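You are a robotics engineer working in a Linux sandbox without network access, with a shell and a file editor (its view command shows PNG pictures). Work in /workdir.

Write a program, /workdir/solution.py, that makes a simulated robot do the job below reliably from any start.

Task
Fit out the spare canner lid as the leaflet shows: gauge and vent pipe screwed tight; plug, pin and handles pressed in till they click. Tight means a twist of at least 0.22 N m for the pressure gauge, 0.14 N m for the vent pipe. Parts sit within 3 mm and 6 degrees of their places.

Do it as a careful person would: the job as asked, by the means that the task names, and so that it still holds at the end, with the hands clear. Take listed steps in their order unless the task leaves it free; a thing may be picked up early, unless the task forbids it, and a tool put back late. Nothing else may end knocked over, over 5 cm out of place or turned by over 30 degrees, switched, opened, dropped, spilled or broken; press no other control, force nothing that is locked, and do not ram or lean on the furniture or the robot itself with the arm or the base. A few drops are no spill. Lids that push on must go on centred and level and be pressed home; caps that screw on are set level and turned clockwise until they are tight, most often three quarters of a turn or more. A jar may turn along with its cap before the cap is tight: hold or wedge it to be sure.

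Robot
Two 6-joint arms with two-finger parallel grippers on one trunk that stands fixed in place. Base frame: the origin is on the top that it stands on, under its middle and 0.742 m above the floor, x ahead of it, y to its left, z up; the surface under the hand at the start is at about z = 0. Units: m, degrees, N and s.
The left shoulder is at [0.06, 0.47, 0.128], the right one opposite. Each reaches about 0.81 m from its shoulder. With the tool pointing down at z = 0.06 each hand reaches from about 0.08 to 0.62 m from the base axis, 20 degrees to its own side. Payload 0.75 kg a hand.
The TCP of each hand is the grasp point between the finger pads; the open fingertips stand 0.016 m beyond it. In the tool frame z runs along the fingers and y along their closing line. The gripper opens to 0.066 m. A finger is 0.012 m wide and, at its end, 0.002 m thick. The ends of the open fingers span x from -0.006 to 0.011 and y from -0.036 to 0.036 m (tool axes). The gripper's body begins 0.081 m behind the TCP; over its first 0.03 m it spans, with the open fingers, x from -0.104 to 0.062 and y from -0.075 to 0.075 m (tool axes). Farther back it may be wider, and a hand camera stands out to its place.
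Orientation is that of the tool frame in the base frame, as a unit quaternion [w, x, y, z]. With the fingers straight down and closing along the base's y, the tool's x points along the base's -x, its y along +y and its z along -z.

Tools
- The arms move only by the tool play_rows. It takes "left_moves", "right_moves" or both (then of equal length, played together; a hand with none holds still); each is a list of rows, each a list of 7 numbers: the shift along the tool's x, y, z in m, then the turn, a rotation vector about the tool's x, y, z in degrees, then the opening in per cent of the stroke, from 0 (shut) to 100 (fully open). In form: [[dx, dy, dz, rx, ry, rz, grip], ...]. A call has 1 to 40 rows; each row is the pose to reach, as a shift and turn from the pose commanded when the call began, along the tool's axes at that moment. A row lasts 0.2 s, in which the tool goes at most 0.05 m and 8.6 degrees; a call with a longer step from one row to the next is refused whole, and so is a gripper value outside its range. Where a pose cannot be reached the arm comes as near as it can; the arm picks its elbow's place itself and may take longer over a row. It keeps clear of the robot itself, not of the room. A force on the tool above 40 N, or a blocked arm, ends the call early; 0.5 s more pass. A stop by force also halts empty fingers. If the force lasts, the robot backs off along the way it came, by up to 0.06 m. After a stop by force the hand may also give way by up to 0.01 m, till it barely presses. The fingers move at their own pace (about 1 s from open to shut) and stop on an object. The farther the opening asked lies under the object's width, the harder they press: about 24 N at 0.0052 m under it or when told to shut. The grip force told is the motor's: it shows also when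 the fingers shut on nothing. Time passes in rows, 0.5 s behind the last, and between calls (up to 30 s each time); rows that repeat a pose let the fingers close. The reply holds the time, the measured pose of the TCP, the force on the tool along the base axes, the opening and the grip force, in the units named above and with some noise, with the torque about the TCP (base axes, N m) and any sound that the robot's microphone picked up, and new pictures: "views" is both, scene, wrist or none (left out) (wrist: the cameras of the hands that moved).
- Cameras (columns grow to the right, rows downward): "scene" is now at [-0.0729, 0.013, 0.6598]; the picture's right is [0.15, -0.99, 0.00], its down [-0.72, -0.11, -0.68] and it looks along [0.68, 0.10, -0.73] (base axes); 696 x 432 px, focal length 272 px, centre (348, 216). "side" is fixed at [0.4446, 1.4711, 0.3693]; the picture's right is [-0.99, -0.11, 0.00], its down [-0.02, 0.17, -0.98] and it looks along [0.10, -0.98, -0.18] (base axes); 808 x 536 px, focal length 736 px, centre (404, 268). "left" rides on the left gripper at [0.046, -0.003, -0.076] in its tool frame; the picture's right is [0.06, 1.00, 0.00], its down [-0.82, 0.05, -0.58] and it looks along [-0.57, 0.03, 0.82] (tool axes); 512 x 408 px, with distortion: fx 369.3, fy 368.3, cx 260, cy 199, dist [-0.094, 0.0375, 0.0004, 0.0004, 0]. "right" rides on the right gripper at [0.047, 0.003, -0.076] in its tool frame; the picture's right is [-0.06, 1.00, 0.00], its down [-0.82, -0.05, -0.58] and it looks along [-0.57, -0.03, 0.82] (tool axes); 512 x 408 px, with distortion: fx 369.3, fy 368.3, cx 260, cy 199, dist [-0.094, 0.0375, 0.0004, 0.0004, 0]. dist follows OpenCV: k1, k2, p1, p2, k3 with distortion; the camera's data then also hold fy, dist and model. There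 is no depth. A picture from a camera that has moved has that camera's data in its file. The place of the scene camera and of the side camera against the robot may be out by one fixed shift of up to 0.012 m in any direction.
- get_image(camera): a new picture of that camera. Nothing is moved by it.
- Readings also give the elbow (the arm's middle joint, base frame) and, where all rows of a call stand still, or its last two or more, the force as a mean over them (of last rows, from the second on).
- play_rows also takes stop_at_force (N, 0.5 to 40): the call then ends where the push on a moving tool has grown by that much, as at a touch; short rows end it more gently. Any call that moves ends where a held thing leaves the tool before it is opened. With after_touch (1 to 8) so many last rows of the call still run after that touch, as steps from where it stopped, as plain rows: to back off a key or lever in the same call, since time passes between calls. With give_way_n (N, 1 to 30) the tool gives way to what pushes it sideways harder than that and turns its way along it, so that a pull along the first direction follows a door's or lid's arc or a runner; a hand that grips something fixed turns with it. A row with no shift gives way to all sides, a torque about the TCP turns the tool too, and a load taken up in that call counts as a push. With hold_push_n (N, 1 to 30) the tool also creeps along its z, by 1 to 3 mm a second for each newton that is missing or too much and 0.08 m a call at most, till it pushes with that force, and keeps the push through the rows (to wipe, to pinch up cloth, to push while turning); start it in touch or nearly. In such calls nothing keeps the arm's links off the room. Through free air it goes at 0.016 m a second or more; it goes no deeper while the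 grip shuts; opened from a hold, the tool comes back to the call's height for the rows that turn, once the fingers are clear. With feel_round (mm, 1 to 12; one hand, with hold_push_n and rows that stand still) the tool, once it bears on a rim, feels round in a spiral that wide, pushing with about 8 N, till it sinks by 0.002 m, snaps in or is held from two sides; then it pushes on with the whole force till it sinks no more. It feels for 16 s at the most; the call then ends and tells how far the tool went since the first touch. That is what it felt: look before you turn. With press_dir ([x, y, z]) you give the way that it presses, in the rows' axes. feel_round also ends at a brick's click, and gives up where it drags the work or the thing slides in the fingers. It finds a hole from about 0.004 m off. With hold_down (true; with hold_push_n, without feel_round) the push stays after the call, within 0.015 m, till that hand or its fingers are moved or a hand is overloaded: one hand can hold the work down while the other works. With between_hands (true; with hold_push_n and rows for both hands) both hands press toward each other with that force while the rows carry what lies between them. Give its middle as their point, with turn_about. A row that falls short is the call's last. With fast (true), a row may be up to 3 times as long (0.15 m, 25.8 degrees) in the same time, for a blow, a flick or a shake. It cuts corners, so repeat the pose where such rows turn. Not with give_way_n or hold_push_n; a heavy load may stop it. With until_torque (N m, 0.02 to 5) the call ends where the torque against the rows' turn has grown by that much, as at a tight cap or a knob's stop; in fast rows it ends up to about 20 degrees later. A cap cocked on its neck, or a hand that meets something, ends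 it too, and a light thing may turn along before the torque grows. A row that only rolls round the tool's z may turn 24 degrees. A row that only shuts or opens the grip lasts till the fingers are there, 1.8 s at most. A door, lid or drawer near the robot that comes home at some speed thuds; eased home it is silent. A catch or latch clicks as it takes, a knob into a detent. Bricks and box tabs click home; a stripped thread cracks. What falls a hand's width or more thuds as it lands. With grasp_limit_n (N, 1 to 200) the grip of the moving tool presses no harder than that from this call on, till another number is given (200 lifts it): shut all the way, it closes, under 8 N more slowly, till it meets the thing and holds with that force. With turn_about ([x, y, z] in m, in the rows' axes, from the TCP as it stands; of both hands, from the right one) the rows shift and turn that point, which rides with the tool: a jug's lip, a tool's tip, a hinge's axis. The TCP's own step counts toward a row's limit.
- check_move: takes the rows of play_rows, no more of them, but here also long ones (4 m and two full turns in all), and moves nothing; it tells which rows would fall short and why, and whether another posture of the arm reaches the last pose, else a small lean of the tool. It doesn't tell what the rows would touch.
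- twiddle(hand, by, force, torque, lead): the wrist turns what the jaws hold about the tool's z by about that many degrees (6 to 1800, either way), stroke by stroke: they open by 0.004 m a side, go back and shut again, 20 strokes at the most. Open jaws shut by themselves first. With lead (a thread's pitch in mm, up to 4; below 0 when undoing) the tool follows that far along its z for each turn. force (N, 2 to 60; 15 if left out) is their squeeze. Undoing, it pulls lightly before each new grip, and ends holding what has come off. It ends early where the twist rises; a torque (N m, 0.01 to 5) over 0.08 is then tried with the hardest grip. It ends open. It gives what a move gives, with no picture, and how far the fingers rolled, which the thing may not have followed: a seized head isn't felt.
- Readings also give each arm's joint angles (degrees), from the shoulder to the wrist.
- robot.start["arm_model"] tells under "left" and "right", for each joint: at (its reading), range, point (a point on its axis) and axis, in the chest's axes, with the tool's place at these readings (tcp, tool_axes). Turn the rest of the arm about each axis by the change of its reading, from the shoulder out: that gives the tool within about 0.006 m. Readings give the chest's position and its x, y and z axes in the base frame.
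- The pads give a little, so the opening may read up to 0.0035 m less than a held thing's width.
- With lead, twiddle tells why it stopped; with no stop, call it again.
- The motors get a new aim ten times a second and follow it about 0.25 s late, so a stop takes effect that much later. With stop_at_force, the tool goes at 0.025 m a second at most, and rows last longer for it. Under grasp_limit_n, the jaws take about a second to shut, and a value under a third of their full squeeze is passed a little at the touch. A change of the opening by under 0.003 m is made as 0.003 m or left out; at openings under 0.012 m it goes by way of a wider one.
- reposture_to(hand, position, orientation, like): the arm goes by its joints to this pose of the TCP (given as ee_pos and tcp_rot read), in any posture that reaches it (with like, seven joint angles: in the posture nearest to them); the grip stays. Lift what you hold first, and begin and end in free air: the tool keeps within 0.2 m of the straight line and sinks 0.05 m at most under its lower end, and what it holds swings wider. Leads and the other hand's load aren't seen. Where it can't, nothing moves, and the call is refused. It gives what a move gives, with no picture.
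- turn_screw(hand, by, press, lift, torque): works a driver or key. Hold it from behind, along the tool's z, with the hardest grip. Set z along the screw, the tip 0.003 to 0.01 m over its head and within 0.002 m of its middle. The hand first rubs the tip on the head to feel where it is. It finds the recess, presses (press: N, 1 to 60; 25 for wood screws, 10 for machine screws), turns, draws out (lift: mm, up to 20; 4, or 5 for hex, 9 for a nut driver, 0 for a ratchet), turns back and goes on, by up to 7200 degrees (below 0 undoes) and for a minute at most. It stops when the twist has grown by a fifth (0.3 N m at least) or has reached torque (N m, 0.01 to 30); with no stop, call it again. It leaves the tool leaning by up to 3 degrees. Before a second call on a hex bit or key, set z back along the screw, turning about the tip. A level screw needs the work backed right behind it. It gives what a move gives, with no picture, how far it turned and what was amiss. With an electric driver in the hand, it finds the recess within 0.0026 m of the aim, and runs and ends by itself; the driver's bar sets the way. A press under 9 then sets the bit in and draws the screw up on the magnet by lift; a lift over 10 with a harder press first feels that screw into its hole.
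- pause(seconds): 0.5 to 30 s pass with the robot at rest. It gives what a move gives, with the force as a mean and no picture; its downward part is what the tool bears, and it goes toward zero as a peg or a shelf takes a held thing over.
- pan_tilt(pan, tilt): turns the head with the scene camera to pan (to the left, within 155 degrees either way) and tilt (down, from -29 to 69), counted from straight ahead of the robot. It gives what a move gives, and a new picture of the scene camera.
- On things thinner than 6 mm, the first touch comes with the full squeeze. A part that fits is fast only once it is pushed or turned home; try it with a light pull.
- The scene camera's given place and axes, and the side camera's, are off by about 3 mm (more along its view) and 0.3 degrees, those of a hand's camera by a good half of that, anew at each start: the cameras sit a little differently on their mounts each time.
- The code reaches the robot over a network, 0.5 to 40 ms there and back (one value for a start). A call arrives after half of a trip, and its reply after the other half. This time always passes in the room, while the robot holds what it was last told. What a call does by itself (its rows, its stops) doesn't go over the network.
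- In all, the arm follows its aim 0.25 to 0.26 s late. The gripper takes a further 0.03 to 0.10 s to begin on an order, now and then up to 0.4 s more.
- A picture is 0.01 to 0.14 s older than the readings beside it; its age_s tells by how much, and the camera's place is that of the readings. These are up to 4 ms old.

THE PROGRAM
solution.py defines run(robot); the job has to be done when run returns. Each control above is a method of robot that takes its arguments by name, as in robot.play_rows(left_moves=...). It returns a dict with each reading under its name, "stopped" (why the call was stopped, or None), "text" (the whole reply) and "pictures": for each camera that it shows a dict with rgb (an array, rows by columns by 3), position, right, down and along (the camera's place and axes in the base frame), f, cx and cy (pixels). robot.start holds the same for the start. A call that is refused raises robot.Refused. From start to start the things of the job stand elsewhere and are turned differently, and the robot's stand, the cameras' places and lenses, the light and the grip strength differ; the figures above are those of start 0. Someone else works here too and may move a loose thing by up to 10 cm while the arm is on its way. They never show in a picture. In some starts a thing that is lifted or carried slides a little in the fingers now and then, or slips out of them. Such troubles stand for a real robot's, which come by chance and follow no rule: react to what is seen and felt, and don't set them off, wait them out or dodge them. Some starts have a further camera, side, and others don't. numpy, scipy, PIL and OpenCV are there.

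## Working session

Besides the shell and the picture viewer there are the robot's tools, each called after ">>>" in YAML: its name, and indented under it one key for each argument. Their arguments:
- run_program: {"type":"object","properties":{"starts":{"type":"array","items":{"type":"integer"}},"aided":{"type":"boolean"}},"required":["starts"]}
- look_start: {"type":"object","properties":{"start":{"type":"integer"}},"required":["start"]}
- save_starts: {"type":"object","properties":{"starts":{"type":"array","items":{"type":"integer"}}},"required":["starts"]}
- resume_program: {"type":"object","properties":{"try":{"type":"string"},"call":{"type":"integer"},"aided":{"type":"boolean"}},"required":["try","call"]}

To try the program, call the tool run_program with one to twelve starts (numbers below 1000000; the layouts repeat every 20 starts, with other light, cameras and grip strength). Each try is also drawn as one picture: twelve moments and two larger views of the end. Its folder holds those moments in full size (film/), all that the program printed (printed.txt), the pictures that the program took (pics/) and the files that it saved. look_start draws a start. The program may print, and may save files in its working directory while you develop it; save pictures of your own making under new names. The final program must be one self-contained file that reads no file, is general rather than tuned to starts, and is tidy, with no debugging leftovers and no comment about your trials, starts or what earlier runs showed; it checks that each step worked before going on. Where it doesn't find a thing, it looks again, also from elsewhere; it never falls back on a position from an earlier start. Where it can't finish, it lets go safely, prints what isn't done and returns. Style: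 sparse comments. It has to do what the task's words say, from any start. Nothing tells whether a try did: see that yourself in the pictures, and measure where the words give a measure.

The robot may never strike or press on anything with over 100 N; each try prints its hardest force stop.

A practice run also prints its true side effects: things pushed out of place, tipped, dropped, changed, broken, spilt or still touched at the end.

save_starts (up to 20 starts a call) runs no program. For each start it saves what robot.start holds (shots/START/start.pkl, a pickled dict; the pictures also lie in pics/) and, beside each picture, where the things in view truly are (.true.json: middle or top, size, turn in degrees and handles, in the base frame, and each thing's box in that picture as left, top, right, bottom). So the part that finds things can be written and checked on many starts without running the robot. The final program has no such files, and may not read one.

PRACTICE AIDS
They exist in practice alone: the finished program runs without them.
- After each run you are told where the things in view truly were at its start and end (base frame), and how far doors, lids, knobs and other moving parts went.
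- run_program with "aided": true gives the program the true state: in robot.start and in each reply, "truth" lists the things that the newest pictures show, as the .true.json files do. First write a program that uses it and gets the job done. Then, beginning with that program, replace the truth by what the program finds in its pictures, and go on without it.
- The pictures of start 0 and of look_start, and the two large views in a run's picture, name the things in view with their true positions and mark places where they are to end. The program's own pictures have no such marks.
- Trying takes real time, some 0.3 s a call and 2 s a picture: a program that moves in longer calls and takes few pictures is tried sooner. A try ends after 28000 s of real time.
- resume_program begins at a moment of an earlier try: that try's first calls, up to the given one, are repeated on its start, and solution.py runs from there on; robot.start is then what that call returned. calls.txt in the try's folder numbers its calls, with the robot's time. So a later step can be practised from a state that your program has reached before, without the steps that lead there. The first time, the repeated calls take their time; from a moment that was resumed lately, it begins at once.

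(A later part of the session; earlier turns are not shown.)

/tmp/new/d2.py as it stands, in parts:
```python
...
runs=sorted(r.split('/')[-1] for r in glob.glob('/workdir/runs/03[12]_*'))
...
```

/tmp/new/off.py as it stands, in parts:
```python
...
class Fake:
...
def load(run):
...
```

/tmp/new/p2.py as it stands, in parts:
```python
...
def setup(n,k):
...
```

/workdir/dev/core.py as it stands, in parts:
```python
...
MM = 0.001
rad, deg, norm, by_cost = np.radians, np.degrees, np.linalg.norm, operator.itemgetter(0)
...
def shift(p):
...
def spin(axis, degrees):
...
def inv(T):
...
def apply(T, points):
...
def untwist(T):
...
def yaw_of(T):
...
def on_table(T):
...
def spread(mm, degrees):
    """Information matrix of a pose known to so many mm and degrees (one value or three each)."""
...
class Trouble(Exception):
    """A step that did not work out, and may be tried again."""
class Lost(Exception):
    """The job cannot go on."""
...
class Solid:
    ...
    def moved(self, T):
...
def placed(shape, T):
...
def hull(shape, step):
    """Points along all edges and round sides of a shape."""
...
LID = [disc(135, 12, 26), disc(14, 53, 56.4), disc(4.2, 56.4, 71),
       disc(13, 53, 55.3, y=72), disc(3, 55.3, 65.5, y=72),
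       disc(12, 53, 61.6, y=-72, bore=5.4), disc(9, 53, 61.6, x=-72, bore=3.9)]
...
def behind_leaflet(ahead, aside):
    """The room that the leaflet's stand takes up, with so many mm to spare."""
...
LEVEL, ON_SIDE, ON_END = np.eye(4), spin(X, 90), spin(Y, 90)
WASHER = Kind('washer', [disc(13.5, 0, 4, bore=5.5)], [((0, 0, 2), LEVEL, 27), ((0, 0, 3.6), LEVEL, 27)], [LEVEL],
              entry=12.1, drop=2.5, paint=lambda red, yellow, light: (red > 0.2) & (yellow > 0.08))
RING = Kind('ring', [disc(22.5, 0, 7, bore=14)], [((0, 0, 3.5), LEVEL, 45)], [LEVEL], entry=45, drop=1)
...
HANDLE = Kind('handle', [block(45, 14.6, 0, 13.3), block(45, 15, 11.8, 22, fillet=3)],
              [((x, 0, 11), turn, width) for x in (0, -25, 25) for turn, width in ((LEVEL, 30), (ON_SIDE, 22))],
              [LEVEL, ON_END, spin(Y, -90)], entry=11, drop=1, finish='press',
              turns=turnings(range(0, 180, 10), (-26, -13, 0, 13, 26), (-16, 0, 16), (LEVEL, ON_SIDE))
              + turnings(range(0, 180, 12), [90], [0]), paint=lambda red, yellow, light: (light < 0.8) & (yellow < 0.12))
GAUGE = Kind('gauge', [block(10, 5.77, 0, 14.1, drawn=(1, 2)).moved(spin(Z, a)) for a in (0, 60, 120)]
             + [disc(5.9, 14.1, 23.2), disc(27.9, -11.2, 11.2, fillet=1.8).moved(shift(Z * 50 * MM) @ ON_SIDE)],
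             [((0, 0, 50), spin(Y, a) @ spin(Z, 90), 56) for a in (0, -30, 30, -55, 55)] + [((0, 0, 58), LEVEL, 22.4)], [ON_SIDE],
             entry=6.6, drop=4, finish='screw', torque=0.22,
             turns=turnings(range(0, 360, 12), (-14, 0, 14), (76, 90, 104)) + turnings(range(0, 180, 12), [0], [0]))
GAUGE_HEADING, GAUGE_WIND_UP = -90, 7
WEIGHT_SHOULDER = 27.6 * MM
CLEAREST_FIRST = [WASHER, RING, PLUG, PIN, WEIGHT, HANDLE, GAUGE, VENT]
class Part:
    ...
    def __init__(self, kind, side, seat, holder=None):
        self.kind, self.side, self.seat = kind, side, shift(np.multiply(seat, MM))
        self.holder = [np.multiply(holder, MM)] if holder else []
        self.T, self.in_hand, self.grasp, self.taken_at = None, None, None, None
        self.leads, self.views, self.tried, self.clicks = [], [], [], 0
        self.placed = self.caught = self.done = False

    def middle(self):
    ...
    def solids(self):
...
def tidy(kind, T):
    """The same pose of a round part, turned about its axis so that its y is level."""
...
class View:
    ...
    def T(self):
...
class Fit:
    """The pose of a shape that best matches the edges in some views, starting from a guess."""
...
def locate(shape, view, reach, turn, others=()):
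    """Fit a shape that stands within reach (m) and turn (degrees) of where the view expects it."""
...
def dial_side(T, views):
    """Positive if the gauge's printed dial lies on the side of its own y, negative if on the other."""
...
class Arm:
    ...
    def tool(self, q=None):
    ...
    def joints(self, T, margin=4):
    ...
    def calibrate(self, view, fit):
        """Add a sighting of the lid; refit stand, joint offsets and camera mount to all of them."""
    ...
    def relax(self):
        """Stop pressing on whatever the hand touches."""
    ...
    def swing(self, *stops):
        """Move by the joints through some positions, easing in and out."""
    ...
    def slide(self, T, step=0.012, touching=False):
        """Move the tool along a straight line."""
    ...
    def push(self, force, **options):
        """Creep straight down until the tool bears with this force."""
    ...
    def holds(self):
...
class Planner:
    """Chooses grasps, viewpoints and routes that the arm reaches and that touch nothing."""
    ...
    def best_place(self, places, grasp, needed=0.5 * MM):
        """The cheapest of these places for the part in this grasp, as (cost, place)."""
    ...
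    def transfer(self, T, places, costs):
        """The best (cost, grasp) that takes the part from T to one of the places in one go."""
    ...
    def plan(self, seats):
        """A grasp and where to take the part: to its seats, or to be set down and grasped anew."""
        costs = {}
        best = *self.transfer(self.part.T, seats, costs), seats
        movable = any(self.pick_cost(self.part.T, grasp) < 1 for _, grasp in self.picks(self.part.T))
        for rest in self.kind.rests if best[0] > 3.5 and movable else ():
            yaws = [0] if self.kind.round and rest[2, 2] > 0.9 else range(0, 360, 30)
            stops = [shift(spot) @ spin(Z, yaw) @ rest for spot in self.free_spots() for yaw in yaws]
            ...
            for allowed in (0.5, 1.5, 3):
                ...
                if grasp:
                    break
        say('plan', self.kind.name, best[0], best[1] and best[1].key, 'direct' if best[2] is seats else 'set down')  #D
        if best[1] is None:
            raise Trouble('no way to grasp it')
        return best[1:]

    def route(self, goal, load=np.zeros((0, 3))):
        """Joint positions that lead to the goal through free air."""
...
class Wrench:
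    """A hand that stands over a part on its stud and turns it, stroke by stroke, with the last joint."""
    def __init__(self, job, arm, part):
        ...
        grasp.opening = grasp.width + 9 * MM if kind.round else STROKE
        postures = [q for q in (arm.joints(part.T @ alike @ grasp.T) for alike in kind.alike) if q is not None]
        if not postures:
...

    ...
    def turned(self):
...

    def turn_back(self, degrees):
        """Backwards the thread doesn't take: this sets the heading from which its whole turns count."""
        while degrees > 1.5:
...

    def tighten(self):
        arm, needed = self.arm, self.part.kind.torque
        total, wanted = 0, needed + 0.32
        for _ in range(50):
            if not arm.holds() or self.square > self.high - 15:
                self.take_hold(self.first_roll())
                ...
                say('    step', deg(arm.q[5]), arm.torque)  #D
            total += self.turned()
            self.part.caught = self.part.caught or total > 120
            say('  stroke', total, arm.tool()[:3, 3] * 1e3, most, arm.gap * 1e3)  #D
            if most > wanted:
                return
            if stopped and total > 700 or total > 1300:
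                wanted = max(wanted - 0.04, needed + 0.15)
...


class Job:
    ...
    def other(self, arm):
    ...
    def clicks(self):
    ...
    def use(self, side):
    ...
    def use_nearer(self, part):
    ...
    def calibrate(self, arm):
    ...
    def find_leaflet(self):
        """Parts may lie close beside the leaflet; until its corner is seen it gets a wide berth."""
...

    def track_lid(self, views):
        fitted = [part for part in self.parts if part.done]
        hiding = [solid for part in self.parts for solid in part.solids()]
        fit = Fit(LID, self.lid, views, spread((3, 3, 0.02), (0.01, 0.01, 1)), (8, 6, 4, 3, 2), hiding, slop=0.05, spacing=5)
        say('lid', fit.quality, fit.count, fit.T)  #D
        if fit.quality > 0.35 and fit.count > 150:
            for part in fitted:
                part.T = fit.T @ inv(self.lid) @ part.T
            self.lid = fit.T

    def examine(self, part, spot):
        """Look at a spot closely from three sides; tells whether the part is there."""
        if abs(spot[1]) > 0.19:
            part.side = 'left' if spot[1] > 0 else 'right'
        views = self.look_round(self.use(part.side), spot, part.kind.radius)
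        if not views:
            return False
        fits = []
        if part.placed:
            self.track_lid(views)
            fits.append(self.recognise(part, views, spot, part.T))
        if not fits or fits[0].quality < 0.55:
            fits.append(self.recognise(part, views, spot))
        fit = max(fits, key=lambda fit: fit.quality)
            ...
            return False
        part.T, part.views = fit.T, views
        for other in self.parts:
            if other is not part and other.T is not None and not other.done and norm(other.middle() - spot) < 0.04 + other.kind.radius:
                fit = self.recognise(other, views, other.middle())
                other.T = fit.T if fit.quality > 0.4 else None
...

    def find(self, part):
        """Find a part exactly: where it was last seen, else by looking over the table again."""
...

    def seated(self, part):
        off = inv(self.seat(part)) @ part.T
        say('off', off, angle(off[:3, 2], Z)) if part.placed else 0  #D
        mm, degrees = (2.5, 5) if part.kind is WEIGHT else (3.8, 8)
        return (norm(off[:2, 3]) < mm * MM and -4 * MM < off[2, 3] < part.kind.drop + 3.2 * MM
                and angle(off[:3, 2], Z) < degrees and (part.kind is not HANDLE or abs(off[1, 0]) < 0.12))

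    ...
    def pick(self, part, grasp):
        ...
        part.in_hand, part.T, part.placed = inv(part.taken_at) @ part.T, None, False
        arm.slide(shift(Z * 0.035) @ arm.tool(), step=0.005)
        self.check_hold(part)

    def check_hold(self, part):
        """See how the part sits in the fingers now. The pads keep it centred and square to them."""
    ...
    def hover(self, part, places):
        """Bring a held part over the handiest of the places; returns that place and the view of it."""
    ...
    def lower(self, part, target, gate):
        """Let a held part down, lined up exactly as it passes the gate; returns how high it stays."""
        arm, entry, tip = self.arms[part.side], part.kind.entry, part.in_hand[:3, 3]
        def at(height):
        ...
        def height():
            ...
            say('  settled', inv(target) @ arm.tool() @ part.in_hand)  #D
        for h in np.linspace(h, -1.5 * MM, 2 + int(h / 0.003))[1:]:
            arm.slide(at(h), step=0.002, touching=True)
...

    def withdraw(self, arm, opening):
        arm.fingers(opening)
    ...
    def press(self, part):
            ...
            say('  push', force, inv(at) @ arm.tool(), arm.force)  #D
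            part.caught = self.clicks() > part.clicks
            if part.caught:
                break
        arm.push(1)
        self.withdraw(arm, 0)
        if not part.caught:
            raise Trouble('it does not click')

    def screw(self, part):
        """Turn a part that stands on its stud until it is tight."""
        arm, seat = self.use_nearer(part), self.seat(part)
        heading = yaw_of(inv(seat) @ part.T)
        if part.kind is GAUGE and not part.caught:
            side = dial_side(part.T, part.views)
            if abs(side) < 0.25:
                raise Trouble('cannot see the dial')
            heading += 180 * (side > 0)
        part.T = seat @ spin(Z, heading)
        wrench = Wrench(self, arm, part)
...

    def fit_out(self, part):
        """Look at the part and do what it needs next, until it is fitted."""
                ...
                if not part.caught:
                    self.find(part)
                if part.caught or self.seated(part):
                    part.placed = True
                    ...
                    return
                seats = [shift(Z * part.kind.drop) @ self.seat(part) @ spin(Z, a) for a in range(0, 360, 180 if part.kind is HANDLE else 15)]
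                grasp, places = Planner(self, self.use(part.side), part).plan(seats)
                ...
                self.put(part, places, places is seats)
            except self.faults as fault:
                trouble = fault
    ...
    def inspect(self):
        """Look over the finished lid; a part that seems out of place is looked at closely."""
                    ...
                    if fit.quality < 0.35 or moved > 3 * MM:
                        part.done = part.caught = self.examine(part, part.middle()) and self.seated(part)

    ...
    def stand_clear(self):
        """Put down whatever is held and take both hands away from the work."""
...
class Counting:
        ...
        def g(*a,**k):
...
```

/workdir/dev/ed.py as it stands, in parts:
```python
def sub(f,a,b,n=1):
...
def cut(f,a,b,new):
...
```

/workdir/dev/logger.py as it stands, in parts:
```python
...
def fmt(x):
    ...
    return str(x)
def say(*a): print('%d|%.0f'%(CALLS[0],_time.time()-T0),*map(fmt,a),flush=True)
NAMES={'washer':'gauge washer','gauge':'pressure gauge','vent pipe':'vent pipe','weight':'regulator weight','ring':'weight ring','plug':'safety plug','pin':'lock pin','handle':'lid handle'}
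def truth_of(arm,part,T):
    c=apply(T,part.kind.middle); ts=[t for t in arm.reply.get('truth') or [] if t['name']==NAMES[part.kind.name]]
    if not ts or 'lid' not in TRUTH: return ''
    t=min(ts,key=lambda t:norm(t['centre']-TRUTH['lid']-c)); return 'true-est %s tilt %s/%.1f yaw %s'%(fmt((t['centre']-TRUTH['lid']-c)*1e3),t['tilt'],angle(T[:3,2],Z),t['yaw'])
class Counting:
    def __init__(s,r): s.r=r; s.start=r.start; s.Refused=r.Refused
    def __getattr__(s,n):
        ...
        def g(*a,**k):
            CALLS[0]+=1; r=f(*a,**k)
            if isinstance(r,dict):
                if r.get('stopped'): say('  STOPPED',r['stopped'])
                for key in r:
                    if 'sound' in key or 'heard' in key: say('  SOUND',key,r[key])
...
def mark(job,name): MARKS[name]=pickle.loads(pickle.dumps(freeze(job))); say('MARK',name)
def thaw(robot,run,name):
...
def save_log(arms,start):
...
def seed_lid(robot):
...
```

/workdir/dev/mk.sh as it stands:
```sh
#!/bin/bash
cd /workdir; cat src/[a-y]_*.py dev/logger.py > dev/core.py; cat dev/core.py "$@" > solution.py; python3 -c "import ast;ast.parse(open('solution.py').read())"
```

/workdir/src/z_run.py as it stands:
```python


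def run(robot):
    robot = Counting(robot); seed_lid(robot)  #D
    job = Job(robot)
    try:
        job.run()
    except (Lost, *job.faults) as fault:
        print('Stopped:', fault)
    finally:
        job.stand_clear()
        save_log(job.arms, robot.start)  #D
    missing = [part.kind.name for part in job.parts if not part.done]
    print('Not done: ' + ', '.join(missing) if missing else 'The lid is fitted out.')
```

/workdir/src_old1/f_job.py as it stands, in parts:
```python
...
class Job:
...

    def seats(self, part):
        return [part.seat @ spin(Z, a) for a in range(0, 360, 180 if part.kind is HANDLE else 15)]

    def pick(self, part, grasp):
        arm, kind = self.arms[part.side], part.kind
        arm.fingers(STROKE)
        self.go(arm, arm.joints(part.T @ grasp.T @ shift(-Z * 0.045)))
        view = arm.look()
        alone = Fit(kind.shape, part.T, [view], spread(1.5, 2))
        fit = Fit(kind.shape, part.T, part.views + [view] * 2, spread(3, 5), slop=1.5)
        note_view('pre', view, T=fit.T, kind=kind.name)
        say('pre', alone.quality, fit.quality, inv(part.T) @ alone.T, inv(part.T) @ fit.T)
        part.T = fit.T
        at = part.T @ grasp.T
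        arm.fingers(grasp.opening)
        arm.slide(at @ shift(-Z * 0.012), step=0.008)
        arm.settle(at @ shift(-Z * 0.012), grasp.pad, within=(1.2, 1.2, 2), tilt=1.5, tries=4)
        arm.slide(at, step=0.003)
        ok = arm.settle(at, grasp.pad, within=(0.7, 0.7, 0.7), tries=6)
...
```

```bash
cd /workdir; cat > /tmp/e2.py <<'E'
from ed import *
# gauge heading at set-down
sub('b',"""[((0, 0, 58), LEVEL, 22.4)], [ON_SIDE],
             entry""","""[((0, 0, 58), LEVEL, 22.4)],
             [LEVEL, ON_SIDE, spin(X, -90)], entry""")
sub('b',"GAUGE_HEADING, GAUGE_WIND_UP = -90, 7\n","GAUGE.alike = [LEVEL]\nGAUGE_HEADING = -84  # whole turns and a few degrees later, the dial faces the lock pin\n")
cut('f',"    def turn_back(self","    def tighten","")
sub('f',"for q in (arm.joints(part.T @ alike @ grasp.T) for alike in kind.alike) if q","for q in (arm.joints(part.T @ spin(Z, a) @ grasp.T) for a in (0, 180)) if q")
cut('f',"    def screw(self","    def fit_out",'''    def screw(self, part):
        """Turn a part that stands on its stud until it is tight, and see that it went down."""
        arm, seat = self.use_nearer(part), self.seat(part)
        part.T = seat @ spin(Z, yaw_of(inv(seat) @ part.T))
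        Wrench(self, arm, part).tighten()
        self.withdraw(arm, part.grasp.opening)
        if not (self.examine(part, part.middle()) and self.seated(part, drop=0)):
            raise Trouble('it is not screwed down')

''')
sub('f',"""    def seated(self, part):
        off = inv(self.seat(part)) @ part.T""","""    def seated(self, part, drop=None):
        off, drop = inv(self.seat(part)) @ part.T, part.kind.drop if drop is None else drop""")
sub('f',"off[2, 3] < part.kind.drop + 3.2 * MM","off[2, 3] < drop + 3.2 * MM")
sub('f',"""        for _ in range(50):
            if not arm.holds()""","""        while total < 1500:
            if not arm.holds()""")
sub('f',"""            total += self.turned()
            self.part.caught = self.part.caught or total > 120
""","""            total += max(self.turned(), 20)
""")
sub('f',"if stopped and total > 700 or total > 1300:","if stopped and total > 700 or total > 1200:")
sub('f',"""            part.caught = self.clicks() > part.clicks
            if part.caught:
                break""","""            if self.clicks() > part.clicks:
                break""")
sub('f',"        if not part.caught:\n            raise Trouble('it does not click')","        if self.clicks() == part.clicks:\n            raise Trouble('it does not click')")
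sub('f',"""                if not part.caught:
                    self.find(part)
                if part.caught or self.seated(part):""","""                self.find(part)
                if self.seated(part):""")
cut('f',"                seats = [shift(Z * part.kind.drop)","            except self.faults as fault","""                self.move(part)
""")
sub('f',"    def fit_out(self",'''    def seats(self, part):
        """Where the part may be let go on the lid."""
        headings = (0, 180) if part.kind is HANDLE else range(0, 360, 15)
        if part.kind is GAUGE and part.turned_right:
            headings = [GAUGE_HEADING]
        return [shift(Z * part.kind.drop) @ self.seat(part) @ spin(Z, a) for a in headings]

    def move(self, part):
        """Take the part to its seat, or else to where it can be grasped better."""
        planner = Planner(self, self.use(part.side), part)
        for part.turned_right in (True, False) if part.kind is GAUGE and len(part.tried) < 4 else (False,):
            grasp, places = planner.plan(self.seats(part))
            if grasp:
                self.pick(part, grasp)
                return self.put(part, places)
        raise Trouble('no way to grasp it')

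    def fit_out(self''')
sub('f',"part.done = part.caught = self.examine","part.done = self.examine")
sub('b',"self.placed = self.caught = self.done = False","self.placed = self.done = self.turned_right = False")
sub('e',"""        \"\"\"A grasp and where to take the part: to its seats, or to be set down and grasped anew.\"\"\"""","""        \"\"\"A grasp that leads to the seats; with it, if that takes two goes, places to set the part down.\"\"\"""")
sub('e',"best = *self.transfer(self.part.T, seats, costs), seats","best = *self.transfer(self.part.T, seats, costs), None")
sub('e',"'direct' if best[2] is seats else 'set down')  #D\n        if best[1] is None:\n            raise Trouble('no way to grasp it')\n","'direct' if best[2] is None else 'set down %s' % fmt(best[2][0]))  #D\n")
sub('f',"        part.T, part.views = fit.T, views\n","        part.T, part.views = fit.T, views\n        if part.kind is GAUGE and dial_side(fit.T, views) > 0:\n            part.T = fit.T @ spin(Z, 180)\n")
# lid tracking
cut('f',"    def track_lid(self","    def examine",'''    def track_lid(self, views):
        """The lid may slide on its board; what is fitted to it goes along."""
        hiding = [solid for part in self.parts for solid in part.solids()]
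        hiding += [solid for part in self.parts if part.in_hand is not None
                   for solid in placed(part.kind.shape, self.arms[part.side].tool() @ part.in_hand)]

        def fitted(T):
            return Fit(LID, T, views, spread((3, 3, 0.02), (0.01, 0.01, 1)), (8, 6, 4, 3, 2), hiding, slop=0.05, spacing=5)

        fits = [fitted(self.lid)]
        if fits[0].count < 150:
            return
        if fits[0].quality < 0.52:
            fits += [fitted(on_table(locate(placed(LID, self.lid), view, 0.03, 15, hiding).T) @ self.lid) for view in views]
        fit = max(fits, key=lambda fit: fit.quality + 0.04 * (fit is fits[0]))
        say('lid', np.array([f.quality for f in fits]), fit.count, fit.T, lid_truth(views[0].arm))  #D
        if fit.quality > 0.38:
            for part in self.parts:
                if part.done:
                    part.T = fit.T @ inv(self.lid) @ part.T
            self.lid = fit.T

''')
cut('f',"        for h in np.linspace(h, -1.5 * MM","    def withdraw",'''        for h in np.linspace(h, -3 * MM if gate else -1.5 * MM, 2 + int(h / 0.003))[1:]:
            arm.slide(at(h), step=0.002, touching=True)
            say('  to', h * 1e3, inv(target) @ arm.tool() @ part.in_hand)  #D
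            if height() < 0.8 * MM or height() - h > (4.5 if abs(height() - gate) < 2.5 * MM else 7) * MM:
                break
        arm.relax()
        through = max(3 * MM, gate - 6 * MM if not part.kind.finish else 0) if gate else 6 * MM
        if height() > through and gate and part.kind not in (WASHER, RING):
            arm.push(8, feel_round=4)
            arm.push(1)
            say('  felt', inv(target) @ arm.tool() @ part.in_hand)  #D
        return height() < through

    def line_up(self, part, view, target):
        """The target as this hand's camera sees it now, or None if the lid has moved."""
        assembly = placed(LID, self.lid) + [solid for other in self.parts if other.done for solid in other.solids()]
        held = placed(part.kind.shape, view.arm.tool() @ part.in_hand)
        fit = Fit(assembly, np.eye(4), [view], spread(0.5, 0.15), others=held)
        aside = (apply(fit.T, target[:3, 3]) - target[:3, 3]) * [1, 1, 0]
        say('aside', fit.quality, fit.count, aside * 1e3)  #D
        if fit.quality > 0.4 and fit.count > 60:
            return shift(aside) @ target
        before = self.seat(part)
        self.track_lid([view])
        return target if norm((self.seat(part) - before)[:3, 3]) < 2 * MM else None

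    def put(self, part, places):
        """Set a held part down in one of the places, or without any, on its seat."""
        arm, kind = self.arms[part.side], part.kind
        gate = 0 if places else kind.entry
        if gate and kind is RING:
            gate = (self.weight.T - self.seats(part)[0])[2, 3] + WEIGHT_SHOULDER
        for attempt in range(5):
            target, view = self.hover(part, places or self.seats(part))
            if gate:
                target = self.line_up(part, view, target)
                if target is None:
                    continue
                target = shift(apply(spin(Z, 100 * attempt), X) * 1.2 * MM * (attempt > 1)) @ target
            if self.lower(part, target, gate):
                part.T, part.in_hand, part.placed = arm.tool() @ part.in_hand, None, not places
                return self.withdraw(arm, part.grasp.opening)
            arm.slide(shift(Z * (kind.entry + 0.02)) @ target @ inv(part.in_hand), step=0.004)
        raise Trouble('it does not go on')

''')
sub('f',"returns how high it stays.","tells if it got through.")
sub('f',"""        arm.slide(shift(Z * 0.035) @ arm.tool(), step=0.005)
        self.check_hold(part)""","""        for height in (0.014, 0.035):
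            arm.slide(shift(Z * height) @ part.taken_at, step=0.005)
            if (arm.tool() - part.taken_at)[2, 3] < height - 0.009:
                raise Trouble('it is stuck')
        self.check_hold(part)""")
sub('dev/logger.py',"class Counting:","""def lid_truth(arm):
    return ' '.join('true (%.0f %.0f) %.0f'%(*(np.array(t['centre'])-TRUTH['lid'])[:2]*1e3,t['yaw']+90) for t in arm.reply.get('truth') or [] if t['name']=='spare canner lid' and 'lid' in TRUTH)
LIMIT=3000
class Counting:""")
sub('dev/logger.py',"            if isinstance(r,dict):\n","            if isinstance(r,dict):\n                if r.get('time_s',0)>LIMIT and not TRUTH.get('late'): TRUTH['late']=1; raise Lost('dev time limit')\n")
E
PYTHONPATH=dev python3 /tmp/e2.py; dev/mk.sh src/z_run.py; cat dev/p1.py; cat > dev/lt.py <<'E'
from off import *
import core
for run in sys.argv[1:]:
    d,arms=load(run); job=Job(Fake(d['start'])); job.arms=arms; core.TRUTH['lid']=np.array([t['centre'] for t in d['start']['truth'] if t['name']=='spare canner lid'][0])*[1,1,0]
    es=[e for e in d['log'] if e['tag'] in('round','held') and 'pic' in e]; n=0
    for k,e in enumerate(es):
        t=[t for t in e['truth'] if t['name']=='spare canner lid']
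        if t and (norm((t[0]['centre']-core.TRUTH['lid'])[:2])>.004 or t[0]['yaw']!=-90) and n<10:
            v=view(e,arms); v.arm.reply=dict(truth=e['truth']); job.lid=np.eye(4); t0=time.time(); print(e['tag'],end=' '); job.track_lid([v]); n+=1
E
cd dev; python3 lt.py 038_start39 038_start64
```

```text
from off import *
import core
from d2 import runs
OUT={**pickle.load(open('/tmp/close0.pkl','rb')),**pickle.load(open('/tmp/close1.pkl','rb'))}
msg=[]; core.say=lambda *a: msg.append(a)
for run in runs[int(sys.argv[1])::2]:
    d,arms=load(run); job=Job(Fake(d['start'])); job.arms=arms; line=run[9:];t0=time.time(); del d
    for a in arms.values(): a.q=a.parking
    for k,p in enumerate(job.parts):
        if (run,k) in OUT:
            p.T=OUT[run,k][0]
            if p.kind is HANDLE and p.T[2,2]<-.5: p.T=p.T@shift(2*p.kind.middle)@spin(X,180)
            p.T=tidy(p.kind,p.T)
        else: p.T=shift(p.holder[0]-p.kind.middle)
    for p in job.parts:
        a=arms[p.side]; a.q=a.parking; seats=[shift(Z*p.kind.drop)@job.seat(p)@spin(Z,y) for y in range(0,360,180 if p.kind is HANDLE else 15)]
        line+=' |'+p.kind.name[:2]
        for step in range(3):
            try: g,places=Planner(job,a,p).plan(seats)
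            except Trouble: line+=' NONE'; break
            c,place=Planner(job,a,p).best_place(places,g); a.gap=g.opening
            r1=Planner(job,a).route(a.joints(p.T@g.T@shift(-Z*.045))); a.q=a.joints(shift(Z*.035)@p.T@g.T); a.gap=g.width
            r2=Planner(job,a,p).route(a.joints(shift(Z*(p.kind.entry+.02))@place@g.T),apply(inv(g.T),p.kind.hull[::3]))
            line+=' %.1f:%d%s%s'%(msg[-1][2],g.key[1],'' if r1 else 'R1','' if r2 else 'R2'); p.T=tidy(p.kind,place); a.q=a.parking
            if places is seats: break
        p.T=job.seat(p)@spin(Z,-90*(p.kind is GAUGE))
    print(line,'%.0fs'%(time.time()-t0),flush=True)
held held round 0|1 lid (0.33 0.70) 259 [-5.2 -4.7 -0.0 -0.0 0.0 -0.1] true (-5 -4) 0
round 0|2 lid (0.16 0.57) 249 [-5.4 -4.2 0.0 0.0 -0.0 -0.0] true (-5 -4) 0
round 0|3 lid (0.17 0.64) 189 [-5.1 -4.5 -0.0 -0.0 -0.0 -0.2] true (-5 -4) 0
held 0|4 lid (0.21 0.62) 186 [-5.5 -4.7 0.0 0.0 0.0 -0.3] true (-5 -4) 0
held held round 0|5 lid (0.23 0.61) 265 [-4.9 -4.7 0.0 -0.0 0.0 -0.0] true (-5 -4) 0
round 0|6 lid (0.19 0.62) 272 [-5.3 -4.4 0.0 -0.0 0.0 -0.1] true (-5 -4) 0
round round 0|6 lid (0.50 0.59) 255 [2.7 1.4 -0.0 0.0 -0.0 6.7] true (2 0) 7
round held held 0|7 lid (0.25 0.43) 206 [1.5 -3.3 0.0 -0.0 0.0 7.1] true (2 0) 7
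round 0|8 lid (0.38 0.59) 253 [1.9 0.4 -0.0 -0.0 -0.0 6.8] true (2 0) 7
round 0|9 lid (0.26 0.52) 213 [1.5 0.3 0.0 -0.0 0.0 7.1] true (2 0) 7
round 0|9 lid (0.38 0.46) 322 [1.7 0.3 0.0 0.0 0.0 6.8] true (2 0) 7
held held 
```

```bash
cd /workdir; cat > /tmp/e3.py <<'E'
from ed import *
sub('f',"if fits[0].count < 150:","if fits[0].count < 50:")
sub('f',"""        fit = max(fits, key=lambda fit: fit.quality + 0.04 * (fit is fits[0]))
""","""        fit = max(fits, key=lambda fit: fit.quality - np.abs(untwist(inv(self.lid) @ fit.T)) @ [4, 4, 0, 0, 0, 0.4])
""")
sub('f',"if fit.quality > 0.38:\n            for part","if fit.quality > 0.38 + 5 / (fit.count + 1):\n            for part")
E
PYTHONPATH=dev python3 /tmp/e3.py; dev/mk.sh src/z_run.py; cd dev; python3 lt.py 038_start39 038_start64; cat > p3.py <<'E'
from off import *
import core
from d2 import runs
from p2 import setup
msg=[]; core.say=lambda *a: msg.append(a)
for run in runs[int(sys.argv[1])::2]:
    line=run[9:]; t0=time.time()
    for flip in (0,180):
        d,job,p,a,seats=setup(int(run[9:]),1); p.T=p.T@spin(Z,flip); p.turned_right=True; line+=' |'
        lf=[t for e in d['log'] if e.get('truth') for t in e['truth'] if 'leaf' in t['name']][0]; lid=np.array([t['centre'] for t in d['start']['truth'] if t['name']=='spare canner lid'][0])
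        job.leaflet=placed(behind_leaflet(6,8),shift((np.array(lf['centre'])-lid)*[1,1,0])@spin(Z,lf['yaw']%180-90)@shift((-.2865,-.22,0)))
        for step in range(3):
            seats=job.seats(p); g,places=Planner(job,a,p).plan(seats)
            if g is None: line+=' NONE'; break
            c,place=Planner(job,a,p).best_place(places or seats,g); a.gap=g.opening
            r1=Planner(job,a).route(a.joints(p.T@g.T@shift(-Z*.045))); a.q=a.joints(shift(Z*.035)@p.T@g.T); a.gap=g.width
            r2=Planner(job,a,p).route(a.joints(shift(Z*(p.kind.entry+.02))@place@g.T),apply(inv(g.T),p.kind.hull[::3]))
            line+=' %.1f:%s%s%s%s'%(msg[-1][2],g.key,'' if not places else 'UP' if place[2,2]>.9 else 'LIE','' if r1 else 'R1','' if r2 else 'R2'); p.T=tidy(p.kind,place); a.q=a.parking
            if not places: break
    print(line,'%.0fs'%(time.time()-t0),flush=True)
E
(python3 p3.py 0 > /tmp/l0 & python3 p3.py 1 > /tmp/l1; wait); cat /tmp/l0 /tmp/l1
```

```text
held 0|1 lid (0.13 0.40) 83 [-4.4 -4.1 -0.0 0.0 -0.0 0.5] true (-5 -4) 0
held 0|1 lid (0.15 0.39) 78 [-4.4 -4.3 -0.0 0.0 -0.0 3.0] true (-5 -4) 0
round 0|2 lid (0.33 0.70) 259 [-5.2 -4.7 -0.0 -0.0 0.0 -0.1] true (-5 -4) 0
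round 0|3 lid (0.16 0.57) 249 [-5.4 -4.2 0.0 0.0 -0.0 -0.0] true (-5 -4) 0
round 0|4 lid (0.17 0.64) 189 [-5.1 -4.5 -0.0 -0.0 -0.0 -0.2] true (-5 -4) 0
held 0|5 lid (0.21 0.62) 186 [-5.5 -4.7 0.0 0.0 0.0 -0.3] true (-5 -4) 0
held 0|6 lid (0.15 0.20) 84 [-2.6 -1.7 -0.0 0.0 0.0 -0.0] true (-5 -4) 0
held 0|6 lid (0.11 0.48) 80 [-5.1 -4.7 -0.0 -0.0 -0.0 6.0] true (-5 -4) 0
round 0|7 lid (0.23 0.61) 265 [-4.9 -4.7 0.0 -0.0 0.0 -0.0] true (-5 -4) 0
round 0|8 lid (0.19 0.62) 272 [-5.3 -4.4 0.0 -0.0 0.0 -0.1] true (-5 -4) 0
round round 0|8 lid (0.50 0.59) 255 [2.7 1.4 -0.0 0.0 -0.0 6.7] true (2 0) 7
round held held 0|9 lid (0.25 0.43) 206 [1.5 -3.3 0.0 -0.0 0.0 7.1] true (2 0) 7
round 0|10 lid (0.38 0.59) 253 [1.9 0.4 -0.0 -0.0 -0.0 6.8] true (2 0) 7
round 0|11 lid (0.26 0.52) 213 [1.5 0.3 0.0 -0.0 0.0 7.1] true (2 0) 7
round 0|11 lid (0.38 0.46) 322 [1.7 0.3 0.0 0.0 0.0 6.8] true (2 0) 7
held 0|12 lid (0.28 0.56) 110 [0.8 2.2 0.0 0.0 0.0 7.2] true (1 2) 7
held 0|12 lid (0.25 0.62) 104 [0.8 2.2 0.0 -0.0 -0.0 7.8] true (1 2) 7
Still running in the background as job /tmp/bash_jobs.1000/3b70d733fc4b (pid 6697).
```

```bash
cat /tmp/l0 /tmp/l1
```

```text
21 | 4.5:(0, 75, 9, 180)UP -0.3:(5, 0, 13, 180) | 3.4:(0, 75, 9, 0) 36s
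23 | 3.9:(2, -54, 4, 0) | 3.7:(1, 47, 6, 0) 85s
26 | 4.9:(0, -47, 4, 0)UP -0.1:(0, 0, 13, 0) | 3.6:(0, 62, 4, 0) 83s
28 | 3.9:(0, -47, 4, 0)UP -0.2:(0, 0, 13, 0) | 2.8:(0, -47, 4, 180) 33s
30 | 3.9:(0, -54, 6, 0)UP -0.3:(0, 0, 13, 0) | 2.8:(0, 47, 6, 0) 39s
32 | 5.3:(0, 75, 9, 180)UP -0.1:(5, 0, 13, 180) | 4.2:(0, 75, 9, 0) 61s
34 | 3.4:(2, 40, 6, 180) | 3.2:(1, 40, 6, 0) 3s
36 | 4.4:(2, -54, 6, 0) | 4.0:(0, 62, 4, 0) 82s
38 | 5.2:(1, -47, 6, 0)UP -0.3:(0, 0, 13, 0) | 4.2:(2, -54, 6, 180) 68s
40 | 3.8:(2, -33, 6, 0) | 2.7:(0, 54, 6, 0) 39s
22 | 3.8:(2, 54, 6, 180) | 3.2:(0, 62, 6, 0) 37s
25 | 6.3:(0, 105, 6, 180)LIE 3.8:(2, -33, 6, 0) | 4.8:(0, 105, 6, 0)LIE 2.8:(0, -54, 6, 180) 125s
27 | 4.4:(0, -54, 6, 0)UP -0.2:(0, 0, 13, 0) | 3.3:(0, -54, 6, 180) 42s
29 | 4.3:(0, -62, 9, 0)UP -0.2:(0, 0, 13, 0) | 3.3:(0, -62, 9, 180) 46s
31 | 6.8:(3, 54, 4, 180)UP -0.2:(5, 0, 13, 180) | 5.6:(0, -120, 6, 180)LIE 2.9:(0, 47, 6, 0) 62s
33 | 6.6:(0, -120, 6, 0)LIE 3.9:(0, -47, 6, 0)UP -0.2:(0, 0, 13, 0) | 5.3:(0, -120, 6, 180)LIE 2.7:(0, 47, 6, 0) 98s
35 | 4.0:(0, -54, 6, 0)UP -0.2:(0, 0, 13, 0) | 2.7:(0, 54, 6, 0) 45s
37 | 3.9:(0, 47, 6, 180)UP -0.1:(0, 0, 13, 0) | 2.5:(0, 47, 6, 0) 41s
39 | 7.1:(0, 120, 6, 180)LIE 3.8:(2, -33, 6, 0) | 5.7:(0, -120, 6, 180)LIE 2.9:(0, 47, 6, 0) 90s
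44 | 2.7:(2, -40, 13, 0) | 2.2:(0, -40, 6, 180) 2s
```

```bash
cd /workdir; cat > dev/main.py <<'E'
def steps(job,ks):
    skip=set()
    for k in ks:
        if k in skip: continue
        TRUTH['late']=0; TRUTH['until']=max(a.reply['time_s'] for a in job.arms.values())+650
        try: mark(job,'before %d'%k); job.fit_out(job.parts[k]) if k<10 else job.inspect()
        except (Lost,*job.faults) as e:
            say('GAVE UP',k,e); TRUTH['late']=1; job.stand_clear(); skip|={0:{1},2:{3,4,5},3:{4,5},4:{5}}.get(k,set())|{10}
    TRUTH['late']=1; job.stand_clear()
    import os
    for f in [1]*12: print('.')
    say('ALL DONE' if all(p.done for p in job.parts) else 'NOT DONE',[k for k,p in enumerate(job.parts) if not p.done])
def run(robot):
    robot=Counting(robot); seed_lid(robot); job=Job(robot)
    try:
        for arm in job.arms.values(): arm.swing(arm.parking)
        for arm in job.arms.values(): job.calibrate(arm)
        job.find_leaflet(); steps(job,range(11))
    finally: save_log(job.arms,robot.start)
E
cat > dev/res.py <<'E'
def run(robot):
    robot=Counting(robot); job=thaw(robot,RUN,NAME); start=pickle.load(open(f'/workdir/runs/{RUN}/log.pkl','rb'))['start']
    try: steps(job,ORDER or range(int(NAME.split()[1]),11))
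    finally: save_log(job.arms,start)
E
cat > dev/mkres.sh <<'E'
#!/bin/bash
# mkres.sh run k [order]
cd /workdir; (cat dev/main.py; echo "RUN='$1'; NAME='before $2'; ORDER=[$3]"; cat dev/res.py) > /tmp/res.py; dev/mk.sh /tmp/res.py; grep "MARK before $2" runs/$1/printed.txt
E
cat > /tmp/e4.py <<'E'
from ed import *
sub('dev/logger.py',"r.get('time_s',0)>LIMIT and","r.get('time_s',0)>TRUTH.get('until',LIMIT) and")
sub('dev/logger.py',"def say(*a): print('%d|%.0f'%(CALLS[0],_time.time()-T0),*map(fmt,a),flush=True)","""_OUT=[]
def say(*a):
    line=' '.join(['%d|%.0f|%.0f'%(CALLS[0],_time.time()-T0,TRUTH.get('t',0)),*map(fmt,a)])
    if __name__=='core': print(line)
    else:
        if not _OUT: _OUT.append(open('log.txt','w'))
        print(line,file=_OUT[0],flush=True)
        if a[0] in('TROUBLE','GAVE UP','ALL DONE','NOT DONE'): print(line[:90])""")
sub('dev/logger.py',"            if isinstance(r,dict):\n","            if isinstance(r,dict):\n                TRUTH['t']=r.get('time_s',TRUTH.get('t',0))\n")
sub('dev/main.py',"    import os\n    for f in [1]*12: print('.')\n","")
sub('dev/mkres.sh',"printed.txt","log.txt")
E
PYTHONPATH=dev python3 /tmp/e4.py; dev/mk.sh dev/main.py; ls runs/038_start74
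```

```text
calls.txt
film
film.png
log.pkl
pics
printed.txt
solution.py
```

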